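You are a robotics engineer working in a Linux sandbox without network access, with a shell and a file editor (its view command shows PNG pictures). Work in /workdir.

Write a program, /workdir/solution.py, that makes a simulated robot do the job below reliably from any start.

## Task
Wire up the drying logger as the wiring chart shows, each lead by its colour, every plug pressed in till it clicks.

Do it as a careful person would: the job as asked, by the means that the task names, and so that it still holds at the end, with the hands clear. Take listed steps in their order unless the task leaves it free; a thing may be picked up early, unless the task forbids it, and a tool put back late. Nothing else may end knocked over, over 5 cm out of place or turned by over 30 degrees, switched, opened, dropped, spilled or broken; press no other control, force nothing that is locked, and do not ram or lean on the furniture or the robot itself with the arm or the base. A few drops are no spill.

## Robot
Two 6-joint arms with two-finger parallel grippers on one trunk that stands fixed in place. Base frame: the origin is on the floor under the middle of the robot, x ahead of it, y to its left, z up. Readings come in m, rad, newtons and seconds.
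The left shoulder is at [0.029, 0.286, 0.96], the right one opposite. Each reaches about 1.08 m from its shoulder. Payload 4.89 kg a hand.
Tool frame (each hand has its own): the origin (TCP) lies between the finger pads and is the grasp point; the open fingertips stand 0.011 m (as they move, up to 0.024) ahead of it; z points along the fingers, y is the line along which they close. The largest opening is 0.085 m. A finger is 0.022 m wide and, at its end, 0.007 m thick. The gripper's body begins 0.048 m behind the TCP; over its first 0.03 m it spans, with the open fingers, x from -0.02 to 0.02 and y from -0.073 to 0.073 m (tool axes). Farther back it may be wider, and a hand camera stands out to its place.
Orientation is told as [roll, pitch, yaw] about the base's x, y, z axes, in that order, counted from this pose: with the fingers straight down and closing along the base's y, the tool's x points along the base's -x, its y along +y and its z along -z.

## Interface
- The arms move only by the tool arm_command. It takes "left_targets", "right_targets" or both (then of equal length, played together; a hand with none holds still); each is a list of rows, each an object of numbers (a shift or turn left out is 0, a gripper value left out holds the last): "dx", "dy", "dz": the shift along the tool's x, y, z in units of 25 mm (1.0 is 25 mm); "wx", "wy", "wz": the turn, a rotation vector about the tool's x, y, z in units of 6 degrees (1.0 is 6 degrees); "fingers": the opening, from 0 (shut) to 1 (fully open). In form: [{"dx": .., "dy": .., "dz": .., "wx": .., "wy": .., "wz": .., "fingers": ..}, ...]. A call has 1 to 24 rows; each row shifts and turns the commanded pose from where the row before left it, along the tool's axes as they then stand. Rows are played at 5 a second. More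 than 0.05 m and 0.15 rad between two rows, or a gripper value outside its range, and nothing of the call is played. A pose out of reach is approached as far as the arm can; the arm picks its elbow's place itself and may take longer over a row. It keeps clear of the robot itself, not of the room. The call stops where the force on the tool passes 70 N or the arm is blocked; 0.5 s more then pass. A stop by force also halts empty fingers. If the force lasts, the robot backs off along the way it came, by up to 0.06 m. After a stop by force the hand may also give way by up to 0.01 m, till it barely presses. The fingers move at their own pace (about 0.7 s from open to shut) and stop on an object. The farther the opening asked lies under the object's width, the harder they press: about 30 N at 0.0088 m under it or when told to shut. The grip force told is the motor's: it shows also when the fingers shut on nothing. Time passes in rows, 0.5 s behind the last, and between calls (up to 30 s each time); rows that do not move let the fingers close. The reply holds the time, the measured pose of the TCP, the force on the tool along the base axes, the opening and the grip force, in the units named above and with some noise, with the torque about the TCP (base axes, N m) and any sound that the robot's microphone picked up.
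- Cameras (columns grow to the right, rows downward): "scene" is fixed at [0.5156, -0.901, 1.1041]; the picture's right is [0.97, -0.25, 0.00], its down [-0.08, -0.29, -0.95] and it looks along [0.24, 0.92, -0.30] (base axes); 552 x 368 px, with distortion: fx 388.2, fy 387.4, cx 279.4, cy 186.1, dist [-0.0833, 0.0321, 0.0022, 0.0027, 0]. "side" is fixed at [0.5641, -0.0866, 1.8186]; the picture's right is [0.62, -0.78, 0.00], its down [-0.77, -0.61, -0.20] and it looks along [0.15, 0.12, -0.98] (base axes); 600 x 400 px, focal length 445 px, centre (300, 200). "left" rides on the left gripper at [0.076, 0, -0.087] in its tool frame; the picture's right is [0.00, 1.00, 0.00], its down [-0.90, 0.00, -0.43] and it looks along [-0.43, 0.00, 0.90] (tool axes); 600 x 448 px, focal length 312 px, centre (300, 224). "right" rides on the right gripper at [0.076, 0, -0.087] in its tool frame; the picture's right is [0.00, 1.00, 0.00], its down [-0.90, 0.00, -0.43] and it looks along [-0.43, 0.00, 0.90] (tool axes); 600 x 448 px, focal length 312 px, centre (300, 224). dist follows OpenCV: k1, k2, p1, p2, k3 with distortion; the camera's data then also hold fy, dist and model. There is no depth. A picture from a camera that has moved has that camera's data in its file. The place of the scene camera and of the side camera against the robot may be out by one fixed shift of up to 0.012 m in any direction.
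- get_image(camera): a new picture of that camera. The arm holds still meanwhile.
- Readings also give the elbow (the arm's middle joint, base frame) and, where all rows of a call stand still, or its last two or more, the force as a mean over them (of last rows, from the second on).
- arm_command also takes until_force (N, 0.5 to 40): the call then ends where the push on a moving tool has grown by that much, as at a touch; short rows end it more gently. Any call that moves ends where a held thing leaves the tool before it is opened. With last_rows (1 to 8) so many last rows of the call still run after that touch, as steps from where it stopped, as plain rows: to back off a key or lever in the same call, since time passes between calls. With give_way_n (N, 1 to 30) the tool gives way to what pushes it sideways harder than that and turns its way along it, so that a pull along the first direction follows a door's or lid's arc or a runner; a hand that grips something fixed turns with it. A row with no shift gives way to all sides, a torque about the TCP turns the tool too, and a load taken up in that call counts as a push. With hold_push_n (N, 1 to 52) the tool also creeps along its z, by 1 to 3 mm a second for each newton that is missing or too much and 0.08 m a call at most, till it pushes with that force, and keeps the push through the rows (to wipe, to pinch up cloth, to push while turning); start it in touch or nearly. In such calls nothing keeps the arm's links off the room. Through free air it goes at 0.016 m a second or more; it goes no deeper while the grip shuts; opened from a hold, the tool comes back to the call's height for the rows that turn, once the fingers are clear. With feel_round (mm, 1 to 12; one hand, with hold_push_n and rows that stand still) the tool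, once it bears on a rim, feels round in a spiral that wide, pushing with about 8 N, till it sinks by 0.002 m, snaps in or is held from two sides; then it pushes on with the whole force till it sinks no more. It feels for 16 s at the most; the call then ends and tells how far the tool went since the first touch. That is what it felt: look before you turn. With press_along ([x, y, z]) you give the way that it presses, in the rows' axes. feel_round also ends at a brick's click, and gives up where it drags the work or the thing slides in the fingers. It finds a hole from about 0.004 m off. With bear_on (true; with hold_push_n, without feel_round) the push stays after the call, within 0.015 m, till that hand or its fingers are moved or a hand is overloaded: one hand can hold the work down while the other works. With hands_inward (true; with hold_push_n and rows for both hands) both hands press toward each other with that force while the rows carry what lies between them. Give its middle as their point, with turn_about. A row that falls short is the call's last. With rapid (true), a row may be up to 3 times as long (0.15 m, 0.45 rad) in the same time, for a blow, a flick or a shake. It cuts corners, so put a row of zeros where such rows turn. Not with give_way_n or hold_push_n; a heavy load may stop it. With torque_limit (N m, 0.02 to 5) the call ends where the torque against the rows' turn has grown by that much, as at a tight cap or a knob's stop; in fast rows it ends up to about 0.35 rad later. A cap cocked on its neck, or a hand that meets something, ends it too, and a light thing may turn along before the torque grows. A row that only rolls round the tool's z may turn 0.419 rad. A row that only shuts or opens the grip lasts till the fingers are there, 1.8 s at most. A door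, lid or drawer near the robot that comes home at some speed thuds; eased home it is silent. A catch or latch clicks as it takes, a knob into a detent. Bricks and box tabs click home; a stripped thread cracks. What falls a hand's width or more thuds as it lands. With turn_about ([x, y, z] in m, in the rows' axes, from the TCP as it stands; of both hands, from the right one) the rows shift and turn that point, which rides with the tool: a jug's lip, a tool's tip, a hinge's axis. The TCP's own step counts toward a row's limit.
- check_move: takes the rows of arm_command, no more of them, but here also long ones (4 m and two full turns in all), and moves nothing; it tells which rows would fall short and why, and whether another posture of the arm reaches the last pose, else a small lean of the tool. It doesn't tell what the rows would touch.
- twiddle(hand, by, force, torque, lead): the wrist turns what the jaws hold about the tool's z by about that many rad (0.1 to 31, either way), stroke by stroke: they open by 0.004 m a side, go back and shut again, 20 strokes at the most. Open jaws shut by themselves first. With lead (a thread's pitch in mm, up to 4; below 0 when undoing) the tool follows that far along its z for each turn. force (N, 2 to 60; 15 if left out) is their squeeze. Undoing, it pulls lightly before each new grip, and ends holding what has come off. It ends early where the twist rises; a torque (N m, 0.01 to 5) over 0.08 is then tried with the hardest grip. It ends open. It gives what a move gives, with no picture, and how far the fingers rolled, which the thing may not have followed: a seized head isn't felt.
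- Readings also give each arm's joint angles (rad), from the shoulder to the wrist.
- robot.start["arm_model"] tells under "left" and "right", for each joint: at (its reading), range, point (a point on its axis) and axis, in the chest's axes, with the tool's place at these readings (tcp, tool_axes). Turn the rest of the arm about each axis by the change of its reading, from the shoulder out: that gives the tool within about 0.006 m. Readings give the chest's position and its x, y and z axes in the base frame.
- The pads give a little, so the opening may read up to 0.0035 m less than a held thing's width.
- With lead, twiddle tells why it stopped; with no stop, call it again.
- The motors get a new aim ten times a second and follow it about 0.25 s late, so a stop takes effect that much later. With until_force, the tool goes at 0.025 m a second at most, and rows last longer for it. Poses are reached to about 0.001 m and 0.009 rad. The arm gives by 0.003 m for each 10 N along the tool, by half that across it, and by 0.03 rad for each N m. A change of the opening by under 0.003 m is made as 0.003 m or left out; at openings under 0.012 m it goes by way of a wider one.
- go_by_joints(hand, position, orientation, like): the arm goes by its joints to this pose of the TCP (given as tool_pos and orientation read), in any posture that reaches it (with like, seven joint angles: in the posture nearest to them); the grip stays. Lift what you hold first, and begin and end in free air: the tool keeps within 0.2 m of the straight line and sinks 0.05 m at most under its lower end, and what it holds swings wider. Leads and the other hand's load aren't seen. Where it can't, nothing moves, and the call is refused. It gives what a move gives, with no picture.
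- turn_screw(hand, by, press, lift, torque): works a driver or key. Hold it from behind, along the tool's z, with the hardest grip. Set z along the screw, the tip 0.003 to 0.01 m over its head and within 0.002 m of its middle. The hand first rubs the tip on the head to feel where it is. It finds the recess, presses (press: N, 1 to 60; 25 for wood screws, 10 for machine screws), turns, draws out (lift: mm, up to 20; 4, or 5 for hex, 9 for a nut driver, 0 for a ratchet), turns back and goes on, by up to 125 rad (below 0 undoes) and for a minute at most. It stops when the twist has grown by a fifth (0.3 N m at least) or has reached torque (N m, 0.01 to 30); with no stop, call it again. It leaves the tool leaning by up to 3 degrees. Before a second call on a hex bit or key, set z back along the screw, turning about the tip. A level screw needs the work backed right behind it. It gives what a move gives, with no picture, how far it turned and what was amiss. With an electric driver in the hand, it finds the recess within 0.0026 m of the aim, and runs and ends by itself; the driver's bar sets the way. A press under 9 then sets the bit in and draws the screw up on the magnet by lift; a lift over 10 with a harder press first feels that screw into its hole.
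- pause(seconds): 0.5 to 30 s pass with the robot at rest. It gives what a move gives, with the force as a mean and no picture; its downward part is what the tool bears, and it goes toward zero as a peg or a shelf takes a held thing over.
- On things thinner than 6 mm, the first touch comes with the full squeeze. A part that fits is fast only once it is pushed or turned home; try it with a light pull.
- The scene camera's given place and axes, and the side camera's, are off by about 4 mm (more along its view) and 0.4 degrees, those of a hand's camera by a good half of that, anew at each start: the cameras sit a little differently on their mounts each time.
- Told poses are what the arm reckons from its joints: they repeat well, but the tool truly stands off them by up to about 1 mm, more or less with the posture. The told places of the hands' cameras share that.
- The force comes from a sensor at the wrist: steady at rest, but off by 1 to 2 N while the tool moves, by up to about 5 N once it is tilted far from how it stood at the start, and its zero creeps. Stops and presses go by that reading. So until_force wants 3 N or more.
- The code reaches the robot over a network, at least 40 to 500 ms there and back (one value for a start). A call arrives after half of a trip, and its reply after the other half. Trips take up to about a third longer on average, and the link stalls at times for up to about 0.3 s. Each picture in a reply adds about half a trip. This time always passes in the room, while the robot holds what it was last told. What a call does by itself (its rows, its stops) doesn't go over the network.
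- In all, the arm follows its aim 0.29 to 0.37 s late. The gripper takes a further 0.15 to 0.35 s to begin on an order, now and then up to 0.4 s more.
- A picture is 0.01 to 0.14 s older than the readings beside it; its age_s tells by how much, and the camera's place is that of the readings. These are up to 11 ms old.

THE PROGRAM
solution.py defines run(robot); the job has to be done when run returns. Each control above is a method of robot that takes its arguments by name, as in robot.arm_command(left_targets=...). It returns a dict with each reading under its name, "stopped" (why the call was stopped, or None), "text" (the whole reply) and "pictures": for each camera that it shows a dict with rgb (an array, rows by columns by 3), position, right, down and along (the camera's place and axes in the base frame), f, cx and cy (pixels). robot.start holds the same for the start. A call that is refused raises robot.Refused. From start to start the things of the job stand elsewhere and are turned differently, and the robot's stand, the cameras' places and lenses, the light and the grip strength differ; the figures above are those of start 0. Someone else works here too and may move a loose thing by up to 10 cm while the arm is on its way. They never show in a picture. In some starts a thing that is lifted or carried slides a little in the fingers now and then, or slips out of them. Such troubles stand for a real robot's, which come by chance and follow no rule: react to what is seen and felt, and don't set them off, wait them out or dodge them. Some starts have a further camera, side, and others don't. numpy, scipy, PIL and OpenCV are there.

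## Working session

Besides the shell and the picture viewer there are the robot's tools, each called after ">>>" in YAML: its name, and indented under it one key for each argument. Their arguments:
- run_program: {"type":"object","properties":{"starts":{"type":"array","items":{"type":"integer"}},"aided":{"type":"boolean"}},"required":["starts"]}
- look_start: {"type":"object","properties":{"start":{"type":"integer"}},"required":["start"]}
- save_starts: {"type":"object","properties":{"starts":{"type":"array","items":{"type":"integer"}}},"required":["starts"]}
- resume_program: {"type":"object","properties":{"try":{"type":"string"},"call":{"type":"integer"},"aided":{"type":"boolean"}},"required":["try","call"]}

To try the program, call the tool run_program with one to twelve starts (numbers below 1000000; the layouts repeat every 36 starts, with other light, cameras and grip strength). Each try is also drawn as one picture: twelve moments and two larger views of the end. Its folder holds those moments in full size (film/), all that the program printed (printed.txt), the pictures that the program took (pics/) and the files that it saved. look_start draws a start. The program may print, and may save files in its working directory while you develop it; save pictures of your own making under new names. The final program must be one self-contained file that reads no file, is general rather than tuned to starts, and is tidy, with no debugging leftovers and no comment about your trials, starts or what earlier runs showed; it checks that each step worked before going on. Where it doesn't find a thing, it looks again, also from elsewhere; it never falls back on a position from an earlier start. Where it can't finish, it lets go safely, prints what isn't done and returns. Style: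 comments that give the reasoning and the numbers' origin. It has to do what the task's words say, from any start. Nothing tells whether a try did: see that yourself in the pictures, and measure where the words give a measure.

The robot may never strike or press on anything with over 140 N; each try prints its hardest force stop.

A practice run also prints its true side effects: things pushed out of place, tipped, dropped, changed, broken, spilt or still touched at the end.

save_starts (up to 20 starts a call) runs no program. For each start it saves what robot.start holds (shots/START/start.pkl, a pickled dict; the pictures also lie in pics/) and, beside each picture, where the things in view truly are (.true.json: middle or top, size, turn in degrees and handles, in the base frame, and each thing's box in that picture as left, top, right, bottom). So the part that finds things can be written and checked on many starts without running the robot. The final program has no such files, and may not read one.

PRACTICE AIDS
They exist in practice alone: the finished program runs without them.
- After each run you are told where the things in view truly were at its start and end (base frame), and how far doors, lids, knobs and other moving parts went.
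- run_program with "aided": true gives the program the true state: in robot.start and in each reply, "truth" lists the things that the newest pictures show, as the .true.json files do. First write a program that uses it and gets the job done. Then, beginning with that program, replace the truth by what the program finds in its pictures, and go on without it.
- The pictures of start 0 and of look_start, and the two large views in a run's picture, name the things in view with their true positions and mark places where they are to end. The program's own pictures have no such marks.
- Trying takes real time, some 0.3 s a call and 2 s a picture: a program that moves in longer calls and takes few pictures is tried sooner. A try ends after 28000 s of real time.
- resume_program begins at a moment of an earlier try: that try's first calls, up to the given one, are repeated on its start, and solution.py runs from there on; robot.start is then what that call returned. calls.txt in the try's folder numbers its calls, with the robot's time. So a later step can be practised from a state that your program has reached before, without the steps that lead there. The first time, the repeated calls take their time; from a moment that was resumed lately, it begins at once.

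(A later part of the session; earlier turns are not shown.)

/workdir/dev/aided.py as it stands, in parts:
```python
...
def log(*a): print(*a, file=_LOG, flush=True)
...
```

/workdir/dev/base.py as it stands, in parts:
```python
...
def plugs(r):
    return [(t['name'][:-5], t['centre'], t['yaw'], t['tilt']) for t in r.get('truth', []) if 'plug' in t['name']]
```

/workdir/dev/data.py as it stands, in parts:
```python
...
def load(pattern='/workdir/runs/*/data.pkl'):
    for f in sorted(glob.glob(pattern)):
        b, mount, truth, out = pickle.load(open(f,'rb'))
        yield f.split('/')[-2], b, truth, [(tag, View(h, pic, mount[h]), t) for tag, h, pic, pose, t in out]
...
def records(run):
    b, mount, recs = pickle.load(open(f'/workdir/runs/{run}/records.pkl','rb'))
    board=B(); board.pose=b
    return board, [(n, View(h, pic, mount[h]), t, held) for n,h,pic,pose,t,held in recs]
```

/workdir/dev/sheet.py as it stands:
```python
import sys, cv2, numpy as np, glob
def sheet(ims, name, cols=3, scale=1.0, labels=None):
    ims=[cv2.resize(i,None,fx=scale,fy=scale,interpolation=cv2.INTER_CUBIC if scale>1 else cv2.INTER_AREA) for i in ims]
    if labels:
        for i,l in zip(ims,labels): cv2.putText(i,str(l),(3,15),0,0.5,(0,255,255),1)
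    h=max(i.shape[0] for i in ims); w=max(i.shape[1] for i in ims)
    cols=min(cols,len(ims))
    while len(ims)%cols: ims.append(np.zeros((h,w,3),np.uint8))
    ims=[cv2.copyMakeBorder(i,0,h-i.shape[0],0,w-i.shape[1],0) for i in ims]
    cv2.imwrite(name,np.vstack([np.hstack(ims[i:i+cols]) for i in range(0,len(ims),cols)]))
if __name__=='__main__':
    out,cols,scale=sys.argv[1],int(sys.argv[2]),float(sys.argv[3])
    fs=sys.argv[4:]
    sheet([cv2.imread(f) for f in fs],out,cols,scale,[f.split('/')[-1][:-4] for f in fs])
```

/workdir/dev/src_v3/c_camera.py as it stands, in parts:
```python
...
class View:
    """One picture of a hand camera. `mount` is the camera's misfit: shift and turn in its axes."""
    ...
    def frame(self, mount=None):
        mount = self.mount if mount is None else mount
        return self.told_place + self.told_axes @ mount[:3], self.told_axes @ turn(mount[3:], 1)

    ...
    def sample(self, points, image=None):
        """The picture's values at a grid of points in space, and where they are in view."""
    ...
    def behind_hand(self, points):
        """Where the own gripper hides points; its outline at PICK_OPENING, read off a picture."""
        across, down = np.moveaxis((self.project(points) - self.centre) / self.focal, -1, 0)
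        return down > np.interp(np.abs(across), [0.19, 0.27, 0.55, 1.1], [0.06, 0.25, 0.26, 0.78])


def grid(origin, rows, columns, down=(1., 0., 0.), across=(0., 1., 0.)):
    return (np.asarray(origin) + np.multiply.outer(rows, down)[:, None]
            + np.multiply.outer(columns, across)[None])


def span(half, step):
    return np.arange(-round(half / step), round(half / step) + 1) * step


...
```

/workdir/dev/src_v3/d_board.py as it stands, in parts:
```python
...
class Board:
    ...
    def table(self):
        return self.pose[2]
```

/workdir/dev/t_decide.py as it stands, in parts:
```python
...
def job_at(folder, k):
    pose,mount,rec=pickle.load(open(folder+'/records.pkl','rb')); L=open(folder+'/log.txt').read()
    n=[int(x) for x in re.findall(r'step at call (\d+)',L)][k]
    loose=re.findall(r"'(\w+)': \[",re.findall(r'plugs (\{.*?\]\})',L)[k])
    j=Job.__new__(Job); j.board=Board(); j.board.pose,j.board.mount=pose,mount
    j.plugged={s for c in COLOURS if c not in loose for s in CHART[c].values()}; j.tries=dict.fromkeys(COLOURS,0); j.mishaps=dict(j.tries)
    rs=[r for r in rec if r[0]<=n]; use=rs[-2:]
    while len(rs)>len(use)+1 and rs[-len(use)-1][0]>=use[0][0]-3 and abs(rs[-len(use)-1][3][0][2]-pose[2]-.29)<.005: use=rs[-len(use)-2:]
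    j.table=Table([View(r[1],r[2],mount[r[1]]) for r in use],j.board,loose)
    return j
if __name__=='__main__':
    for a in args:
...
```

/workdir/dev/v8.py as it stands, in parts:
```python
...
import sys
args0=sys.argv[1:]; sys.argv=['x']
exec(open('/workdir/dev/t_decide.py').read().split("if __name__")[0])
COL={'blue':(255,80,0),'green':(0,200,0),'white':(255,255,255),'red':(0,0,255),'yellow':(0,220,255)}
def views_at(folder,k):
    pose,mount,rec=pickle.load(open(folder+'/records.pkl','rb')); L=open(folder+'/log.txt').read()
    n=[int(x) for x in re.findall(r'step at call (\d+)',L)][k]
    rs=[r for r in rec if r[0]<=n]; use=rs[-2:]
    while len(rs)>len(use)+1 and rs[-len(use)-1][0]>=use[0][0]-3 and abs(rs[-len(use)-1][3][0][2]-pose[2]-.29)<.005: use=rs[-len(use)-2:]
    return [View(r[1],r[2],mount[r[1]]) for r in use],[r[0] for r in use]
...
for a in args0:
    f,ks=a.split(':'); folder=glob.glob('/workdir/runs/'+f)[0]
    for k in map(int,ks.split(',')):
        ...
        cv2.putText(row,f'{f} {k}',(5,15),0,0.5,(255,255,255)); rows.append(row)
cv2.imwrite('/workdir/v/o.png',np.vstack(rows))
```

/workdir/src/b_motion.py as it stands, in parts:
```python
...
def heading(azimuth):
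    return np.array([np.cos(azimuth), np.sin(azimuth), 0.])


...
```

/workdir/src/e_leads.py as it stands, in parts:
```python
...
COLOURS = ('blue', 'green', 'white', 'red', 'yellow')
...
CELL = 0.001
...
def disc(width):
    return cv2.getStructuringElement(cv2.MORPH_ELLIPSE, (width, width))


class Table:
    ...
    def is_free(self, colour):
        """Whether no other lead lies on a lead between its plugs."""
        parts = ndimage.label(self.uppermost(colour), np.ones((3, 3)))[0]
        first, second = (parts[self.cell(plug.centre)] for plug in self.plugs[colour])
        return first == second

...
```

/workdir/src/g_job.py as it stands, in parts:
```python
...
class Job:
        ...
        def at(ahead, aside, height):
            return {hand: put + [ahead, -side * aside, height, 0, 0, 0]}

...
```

```bash
cd /workdir && for d in runs/024_*; do echo $d; grep -E 'REACH|stopped|^board|Trace|Error' $d/log.txt | cut -c1-200; grep -o "covered.*" $d/log.txt | cut -c1-260; tail -2 $d/log.txt | head -1 | cut -c1-200; done
cat > dev/v9.py <<'EOF'
"""Top map with masks side by side for step 0 of runs. usage: globs"""
import sys
args0=sys.argv[1:]; sys.argv=['x']
exec(open('/workdir/dev/v8.py').read().split("rows=[]")[0].replace("args0=sys.argv[1:]",""))
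def top(j,views):
    pts=grid(j.table.corner,np.arange(0,0.4,CELL),np.arange(0,1.2,CELL)); img=np.zeros(pts.shape,np.uint8); near=np.full(pts.shape[:2],9.)
    for v in views:
        rgb,seen=v.sample(pts); d=np.linalg.norm(pts-v.frame()[0],axis=-1); seen&=~v.behind_hand(pts)&(d<near)
        img[seen]=np.clip(rgb[seen],0,255); near[seen]=d[seen]
    return img[...,::-1]
rows=[]
for a in args0:
    f,ks=a.split(':')
    for folder in sorted(glob.glob('/workdir/runs/'+f)):
      for k in map(int,ks.split(',')):
        j=job_at(folder,k); vs,ns=views_at(folder,k)
        img=np.ascontiguousarray(top(j,vs)[::-1,::-1][20:,70:1130]); 
        if MASKS:=('m' in __import__('os').environ.get('M','')):
            m=np.zeros((400,1200,3),np.uint8)
            for c in COLOURS: m[:384][j.table.masks[c][:384]>0]=COL[c]
            img=np.ascontiguousarray(np.vstack([img,m[::-1,::-1][50:,70:1130]]))
        cv2.putText(img,f'{folder[-12:]} {k} covered '+' '.join(c for c in j.table.plugs if len(j.table.plugs[c])==2 and not j.table.is_free(c)),(5,60),0,0.5,(255,255,255)); rows.append(img)
cv2.imwrite('/workdir/v/o.png',np.vstack(rows))
EOF
python dev/v9.py '024_start12[345]:0' 024_start139:0
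```

```text
runs/024_start123
board [ 0.8844 -0.0796  0.7392 -0.0005] score 0.7528433 63 11
covered [] faults {'blue': {'r': 0.0, 'l': 0.0}, 'green': {'r': 0.0, 'l': 0.0}, 'white': {'l': 0.0, 'r': 0.0}, 'red': {'l': 0.0, 'r': 0.0}, 'yellow': {'l': 1.0, 'r': 0.0}}
white wire ({'left': w(0.8114,-0.0026)@4, 'right': w(0.8144,-0.0586)@0},)
runs/024_start124
board [ 0.8847  0.0202  0.7399 -0.0001] score 0.8209345 65 11
covered ['blue', 'green', 'white'] faults {'red': {'l': 0.0, 'r': 0.0}, 'yellow': {'l': 0.0, 'r': 0.0}}
yellow wire ({'left': y(0.8167,-0.2548)@0, 'right': y(0.8152,-0.3113)@-2},)
runs/024_start125
board [ 0.8856  0.0201  0.7394 -0.0039] score 0.75078756 57 11
covered ['green', 'white', 'red'] faults {'blue': {'r': 1.0, 'l': 0.0}, 'yellow': {'l': 0.0, 'r': 0.0}}
yellow wire ({'left': y(0.7756,-0.2559)@-8, 'right': y(0.7671,-0.3114)@-10},)
runs/024_start139
board [ 0.8849  0.0199  0.7395 -0.0022] score 0.74651724 66 11
covered [] faults {'blue': {'r': 1.2, 'l': 0.0}, 'green': {'r': 0.0, 'l': 0.0}, 'white': {'l': 0.0, 'r': 0.0}, 'red': {'l': 0.0, 'r': 0.0}, 'yellow': {'l': 0.0, 'r': 0.0}}
red wire ({'left': r(0.8029,-0.1021)@30, 'right': r(0.8299,-0.1511)@30},)
runs/024_start140
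board [ 0.8851  0.0194  0.7403 -0.0011] score 0.75744283 65 11
covered ['red', 'yellow'] faults {'blue': {'r': 0.0, 'l': 0.0}, 'green': {'r': 1.0, 'l': 0.0}, 'white': {'r': 0.0, 'l': 0.0}}
white wire ({'right': w(0.8251,-0.0116)@20, 'left': w(0.8086,0.0394)@20},)
runs/024_start141
board [ 0.8848  0.0191  0.7396 -0.0026] score 0.7668237 68 11
covered ['white', 'red'] faults {'blue': {'r': 1.0, 'l': 0.0}, 'green': {'r': 0.0, 'l': 0.0}, 'yellow': {'l': 0.0, 'r': 0.0}}
green wire ({'right': g(0.8048,0.1161)@0, 'left': g(0.8208,0.1766)@2},)
runs/024_start142
board [ 0.8852  0.0199  0.7401 -0.0015] score 0.7862301 67 11
covered ['white'] faults {'blue': {'r': 0.0, 'l': 0.0}, 'green': {'r': 0.0, 'l': 0.0}, 'red': {'l': 0.0, 'r': 0.0}, 'yellow': {'l': 0.0, 'r': 0.0}}
yellow wire ({'left': y(0.7992,-0.2246)@18, 'right': y(0.8157,-0.2781)@16},)
runs/024_start41
board [0.8849 0.02   0.7395 0.0022] score 0.7580894 63 11
covered ['green', 'white'] faults {'blue': {'r': 0.0, 'l': 0.0}, 'red': {'l': 0.0, 'r': 0.0}, 'yellow': {'l': 1.0, 'r': 0.0}}
red wire ({'left': r(0.7599,-0.0905)@-16, 'right': r(0.7439,-0.1445)@-18},)
runs/024_start48
board [0.885  0.0203 0.7394 0.0012] score 0.79691595 62 11
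covered ['white', 'red'] faults {'blue': {'r': 0.0, 'l': 0.0}, 'green': {'r': 0.0, 'l': 0.0}, 'yellow': {'l': 0.0, 'r': 0.0}}
green wire ({'right': g(0.8055,0.1568)@-20, 'left': g(0.8240,0.2098)@-18},)
runs/024_start54
board [0.8852 0.02   0.74   0.002 ] score 0.8271856 68 11
covered ['green', 'white', 'red'] faults {'blue': {'r': 0.0, 'l': 0.0}, 'yellow': {'l': 0.0, 'r': 0.0}}
blue wire ({'right': b(0.7392,0.2650)@-12, 'left': b(0.7617,0.3295)@-6},)
runs/024_start55
board [ 0.8851  0.019   0.7393 -0.0007] score 0.7911689 61 11
covered ['white', 'red', 'yellow'] faults {'blue': {'r': 0.0, 'l': 0.0}, 'green': {'r': 0.0, 'l': 0.0}}
green wire ({'right': g(0.8086,0.1055)@-4, 'left': g(0.8111,0.1615)@-4},)
runs/024_start71
board [0.8848 0.0196 0.7401 0.0011] score 0.7867413 69 11
covered ['blue', 'green'] faults {'white': {'r': 0.0, 'l': 0.0}, 'red': {'l': 0.0, 'r': 0.0}, 'yellow': {'l': 1.0, 'r': 0.0}}
green shift (g(0.8003,0.2026)@18, g(0.7578,0.2481)@34)Traceback (most recent call last):
  File "/workdir/dev/v9.py", line 4, in <module>
    exec(open('/workdir/dev/v8.py').read().split("rows=[]")[0].replace("args0=sys.argv[1:]",""))
    ~~~~^^^^^^^^^^^^^^^^^^^^^^^^^^^^^^^^^^^^^^^^^^^^^^^^^^^^^^^^^^^^^^^^^^^^^^^^^^^^^^^^^^^^^^^^
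  File "<string>", line 3
    ; sys.argv=['x']
    ^
SyntaxError: invalid syntax
```

View /workdir/v/o.png

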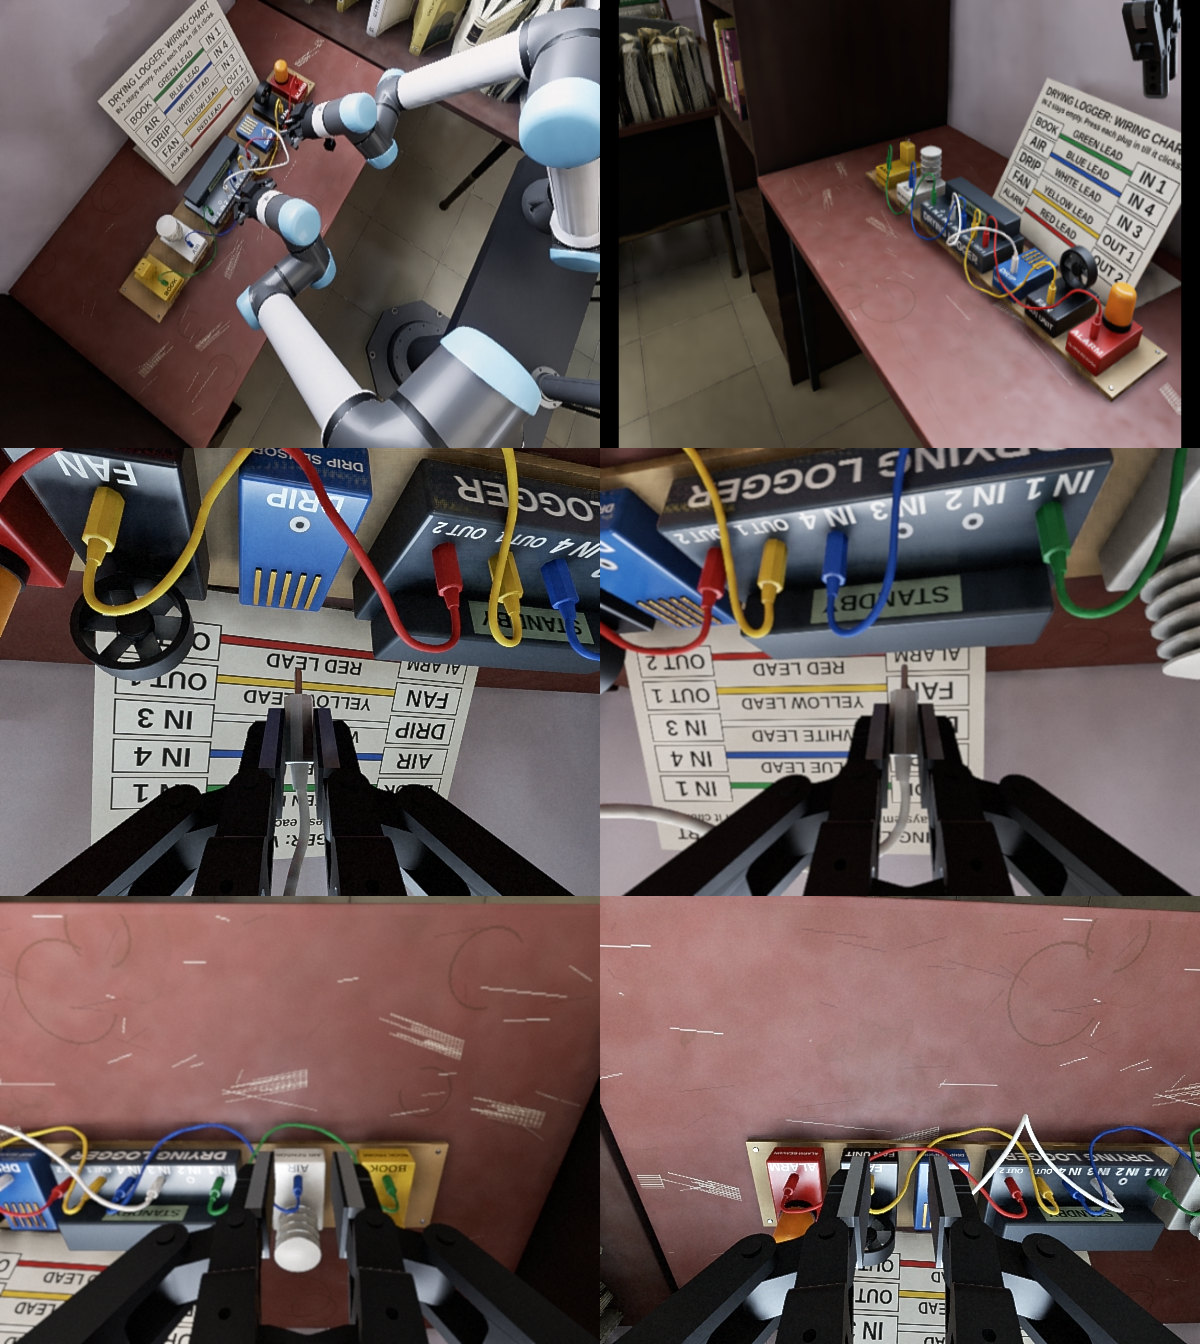

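```bash
cd /workdir && cat > dev/v9.py <<'EOF'
"""Top maps (M=m: with masks; Z=y0,y1: zoom) of logged steps. usage: RUNglob:steps"""
import sys, os
args0=sys.argv[1:]; sys.argv=['x']
exec(open('/workdir/dev/t_decide.py').read().split("if __name__")[0])
COL={'blue':(255,80,0),'green':(0,200,0),'white':(255,255,255),'red':(0,0,255),'yellow':(0,220,255)}
def views_at(folder,k):
    pose,mount,rec=pickle.load(open(folder+'/records.pkl','rb')); L=open(folder+'/log.txt').read()
    n=[int(x) for x in re.findall(r'step at call (\d+)',L)][k]
    rs=[r for r in rec if r[0]<=n]; use=rs[-2:]
    while len(rs)>len(use)+1 and rs[-len(use)-1][0]>=use[0][0]-3 and abs(rs[-len(use)-1][3][0][2]-pose[2]-.29)<.005: use=rs[-len(use)-2:]
    return [View(r[1],r[2],mount[r[1]]) for r in use]
def top(j,views):
    pts=grid(j.table.corner,np.arange(0,0.38,CELL),np.arange(0,1.2,CELL)); img=np.zeros(pts.shape,np.uint8); near=np.full(pts.shape[:2],9.)
    for v in views:
        rgb,seen=v.sample(pts); d=np.linalg.norm(pts-v.frame()[0],axis=-1); seen&=~v.behind_hand(pts)&(d<near)
        img[seen]=np.clip(rgb[seen],0,255); near[seen]=d[seen]
    return img[...,::-1]
rows=[]
for a in args0:
    f,ks=a.split(':')
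    for folder in sorted(glob.glob('/workdir/runs/'+f)):
      for k in map(int,ks.split(',')):
        j=job_at(folder,k); vs=views_at(folder,k)
        img=np.ascontiguousarray(top(j,vs)[::-1,::-1][:,70:1130])
        if os.environ.get('M'):
            m=np.zeros((380,1200,3),np.uint8)
            for c in COLOURS: m[j.table.masks[c][:380]>0]=COL[c]
            img=np.ascontiguousarray(np.vstack([img,m[::-1,::-1][30:,70:1130]]))
        cv2.putText(img,f'{folder[-12:]} {k} covered '+' '.join(c for c in j.table.plugs if len(j.table.plugs[c])==2 and not j.table.is_free(c)),(5,20),0,0.5,(255,255,255)); rows.append(img)
if len(rows)>4 and len(rows)%2==0: out=np.hstack([np.vstack(rows[:len(rows)//2]),np.vstack(rows[len(rows)//2:])])
else: out=np.vstack(rows)
cv2.imwrite('/workdir/v/o.png',out)
EOF
python dev/v9.py '024_start12[45]:0' '024_start14[012]:0' 024_start139:0
```

```text
(no output)
```

View /workdir/v/o.png

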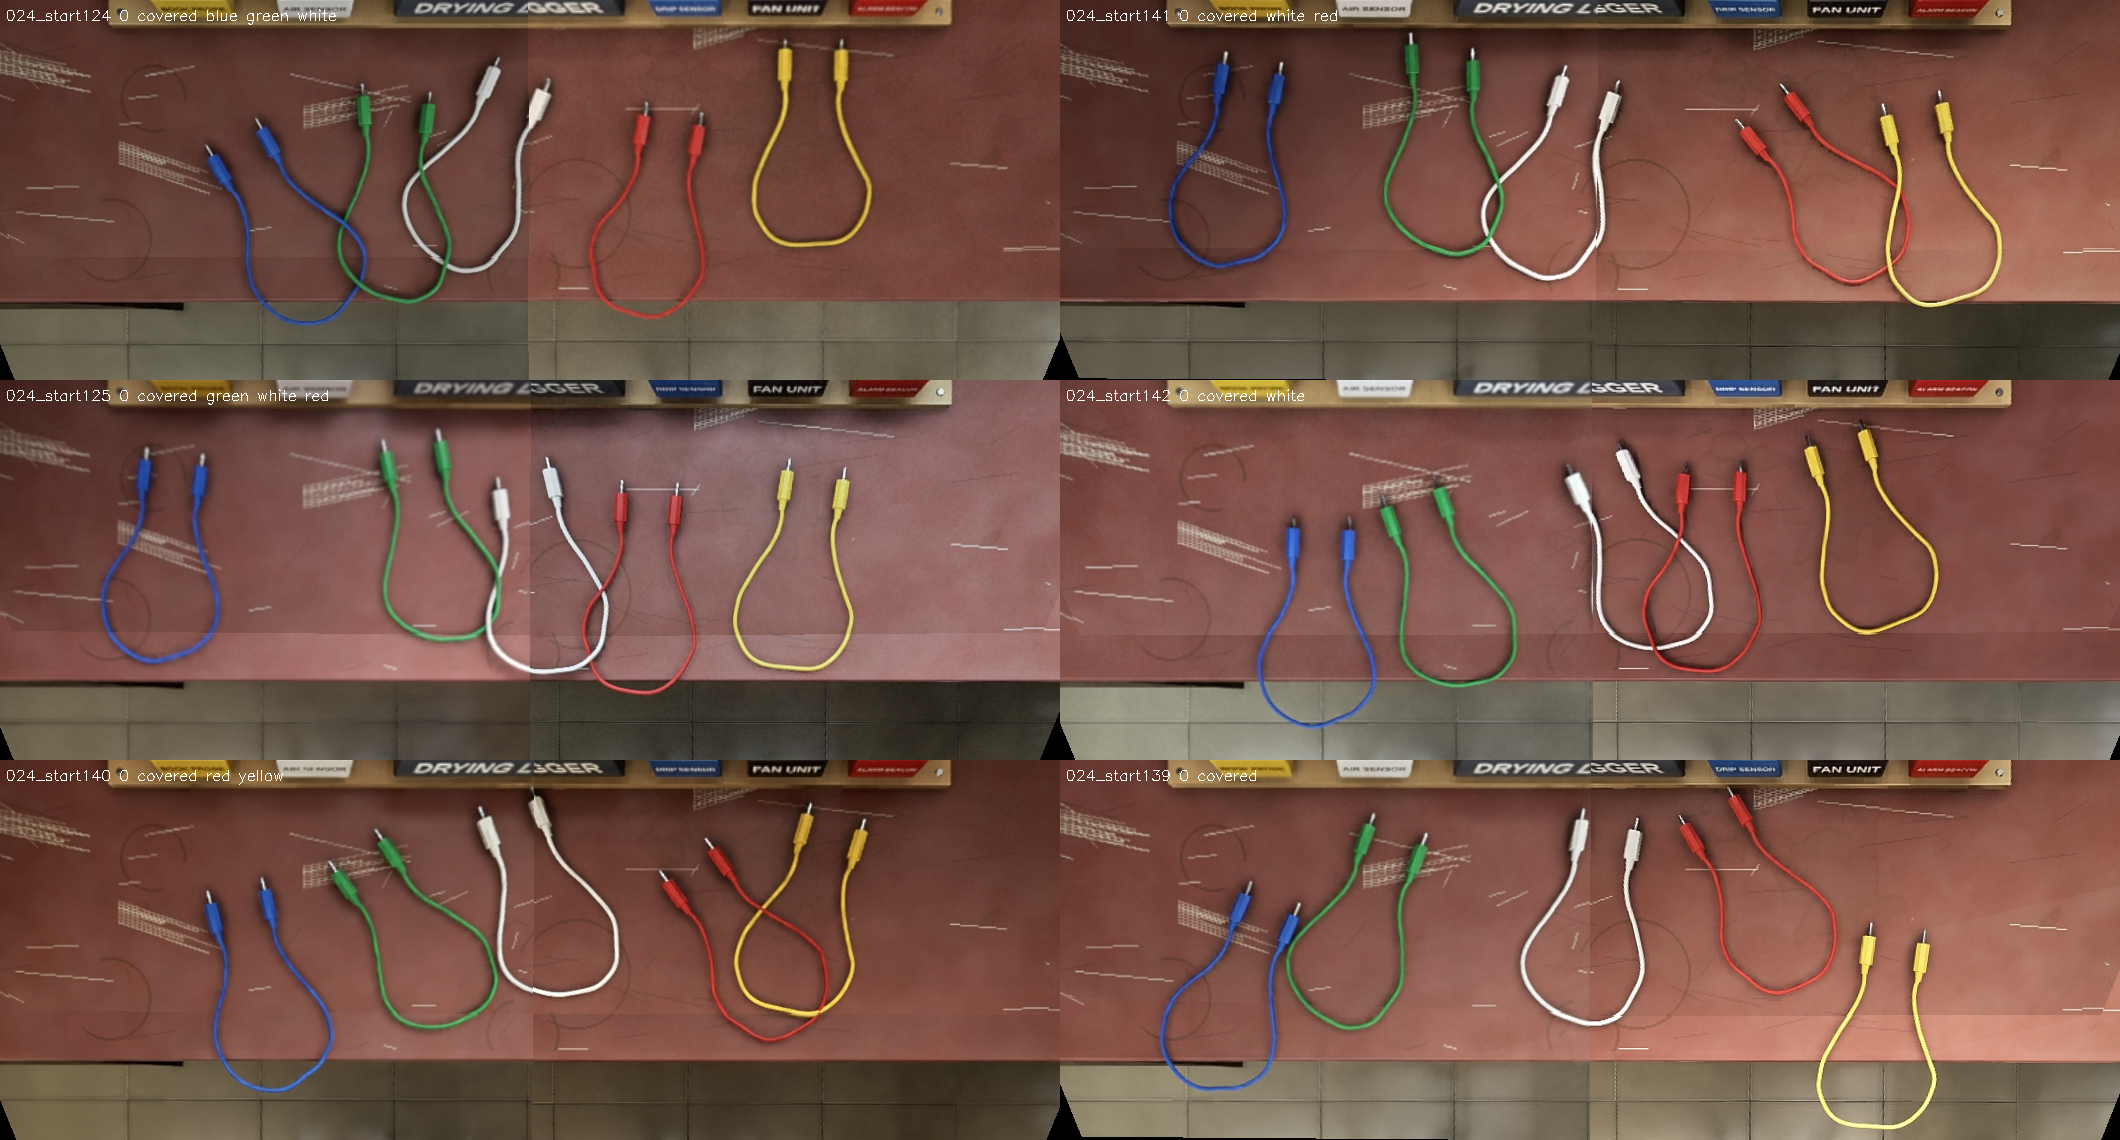

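```bash
cd /workdir && cat > dev/t_cross.py <<'EOF'
"""Finds all crossings in step-0 overviews, crops them, prints bottleneck values."""
import sys, os
args0=sys.argv[1:]; sys.argv=['x']
src=open('/workdir/dev/v9.py').read().split("rows=[]")[0].replace("args0=sys.argv[1:]; sys.argv=['x']","")
exec(src)
from sheet import sheet
def crossings_of(t):
    out=[]
    for a,b in itertools.combinations(COLOURS,2):
        if a not in t.plugs or b not in t.plugs: continue
        ma,mb=(cv2.dilate(t.masks[c],disc(7)) for c in (a,b))
        lab,n=ndimage.label(ma&mb)
        for i in range(1,n+1):
            c=np.array(ndimage.center_of_mass(lab==i))
            P=t.corner+np.r_[c,0]*CELL
            if (lab==i).sum()<25 or min(np.linalg.norm(p.centre+0.02*heading(p.azimuth)-P) for q in t.plugs.values() for p in q)<0.012: continue
            ring=[t.at(t.masks[k],grid(P,span(.02,CELL),span(.02,CELL))).sum() for k in (a,b)]
            if min(ring)>70: out.append((a,b,P))
    return out
if __name__=='__main__':
  tiles=[]
  for a in args0:
    f,ks=a.split(':')
    for folder in sorted(glob.glob('/workdir/runs/'+f)):
      for k in map(int,ks.split(',')):
        j=job_at(folder,k); vs=views_at(folder,k); t=j.table
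        for a,b,P in crossings_of(t):
            v=min(vs,key=lambda v:np.linalg.norm(v.frame()[0]-P))
            img=v.sample(grid(P,-span(.02,.00025),-span(.02,.00025)))[0]
            img=np.ascontiguousarray(np.clip(img,0,255).astype(np.uint8)[...,::-1])
            cv2.putText(img,f'{folder.split("start")[1]} {len(tiles)}',(2,12),0,0.45,(255,255,255)); tiles.append(img)
  W=10
  while len(tiles)%W: tiles.append(tiles[0]*0)
  cv2.imwrite('/workdir/v/o.png',np.vstack([np.hstack(tiles[i:i+W]) for i in range(0,len(tiles),W)]))
EOF
cd dev && python t_cross.py '024_*:0'
```

```text
(no output)
```

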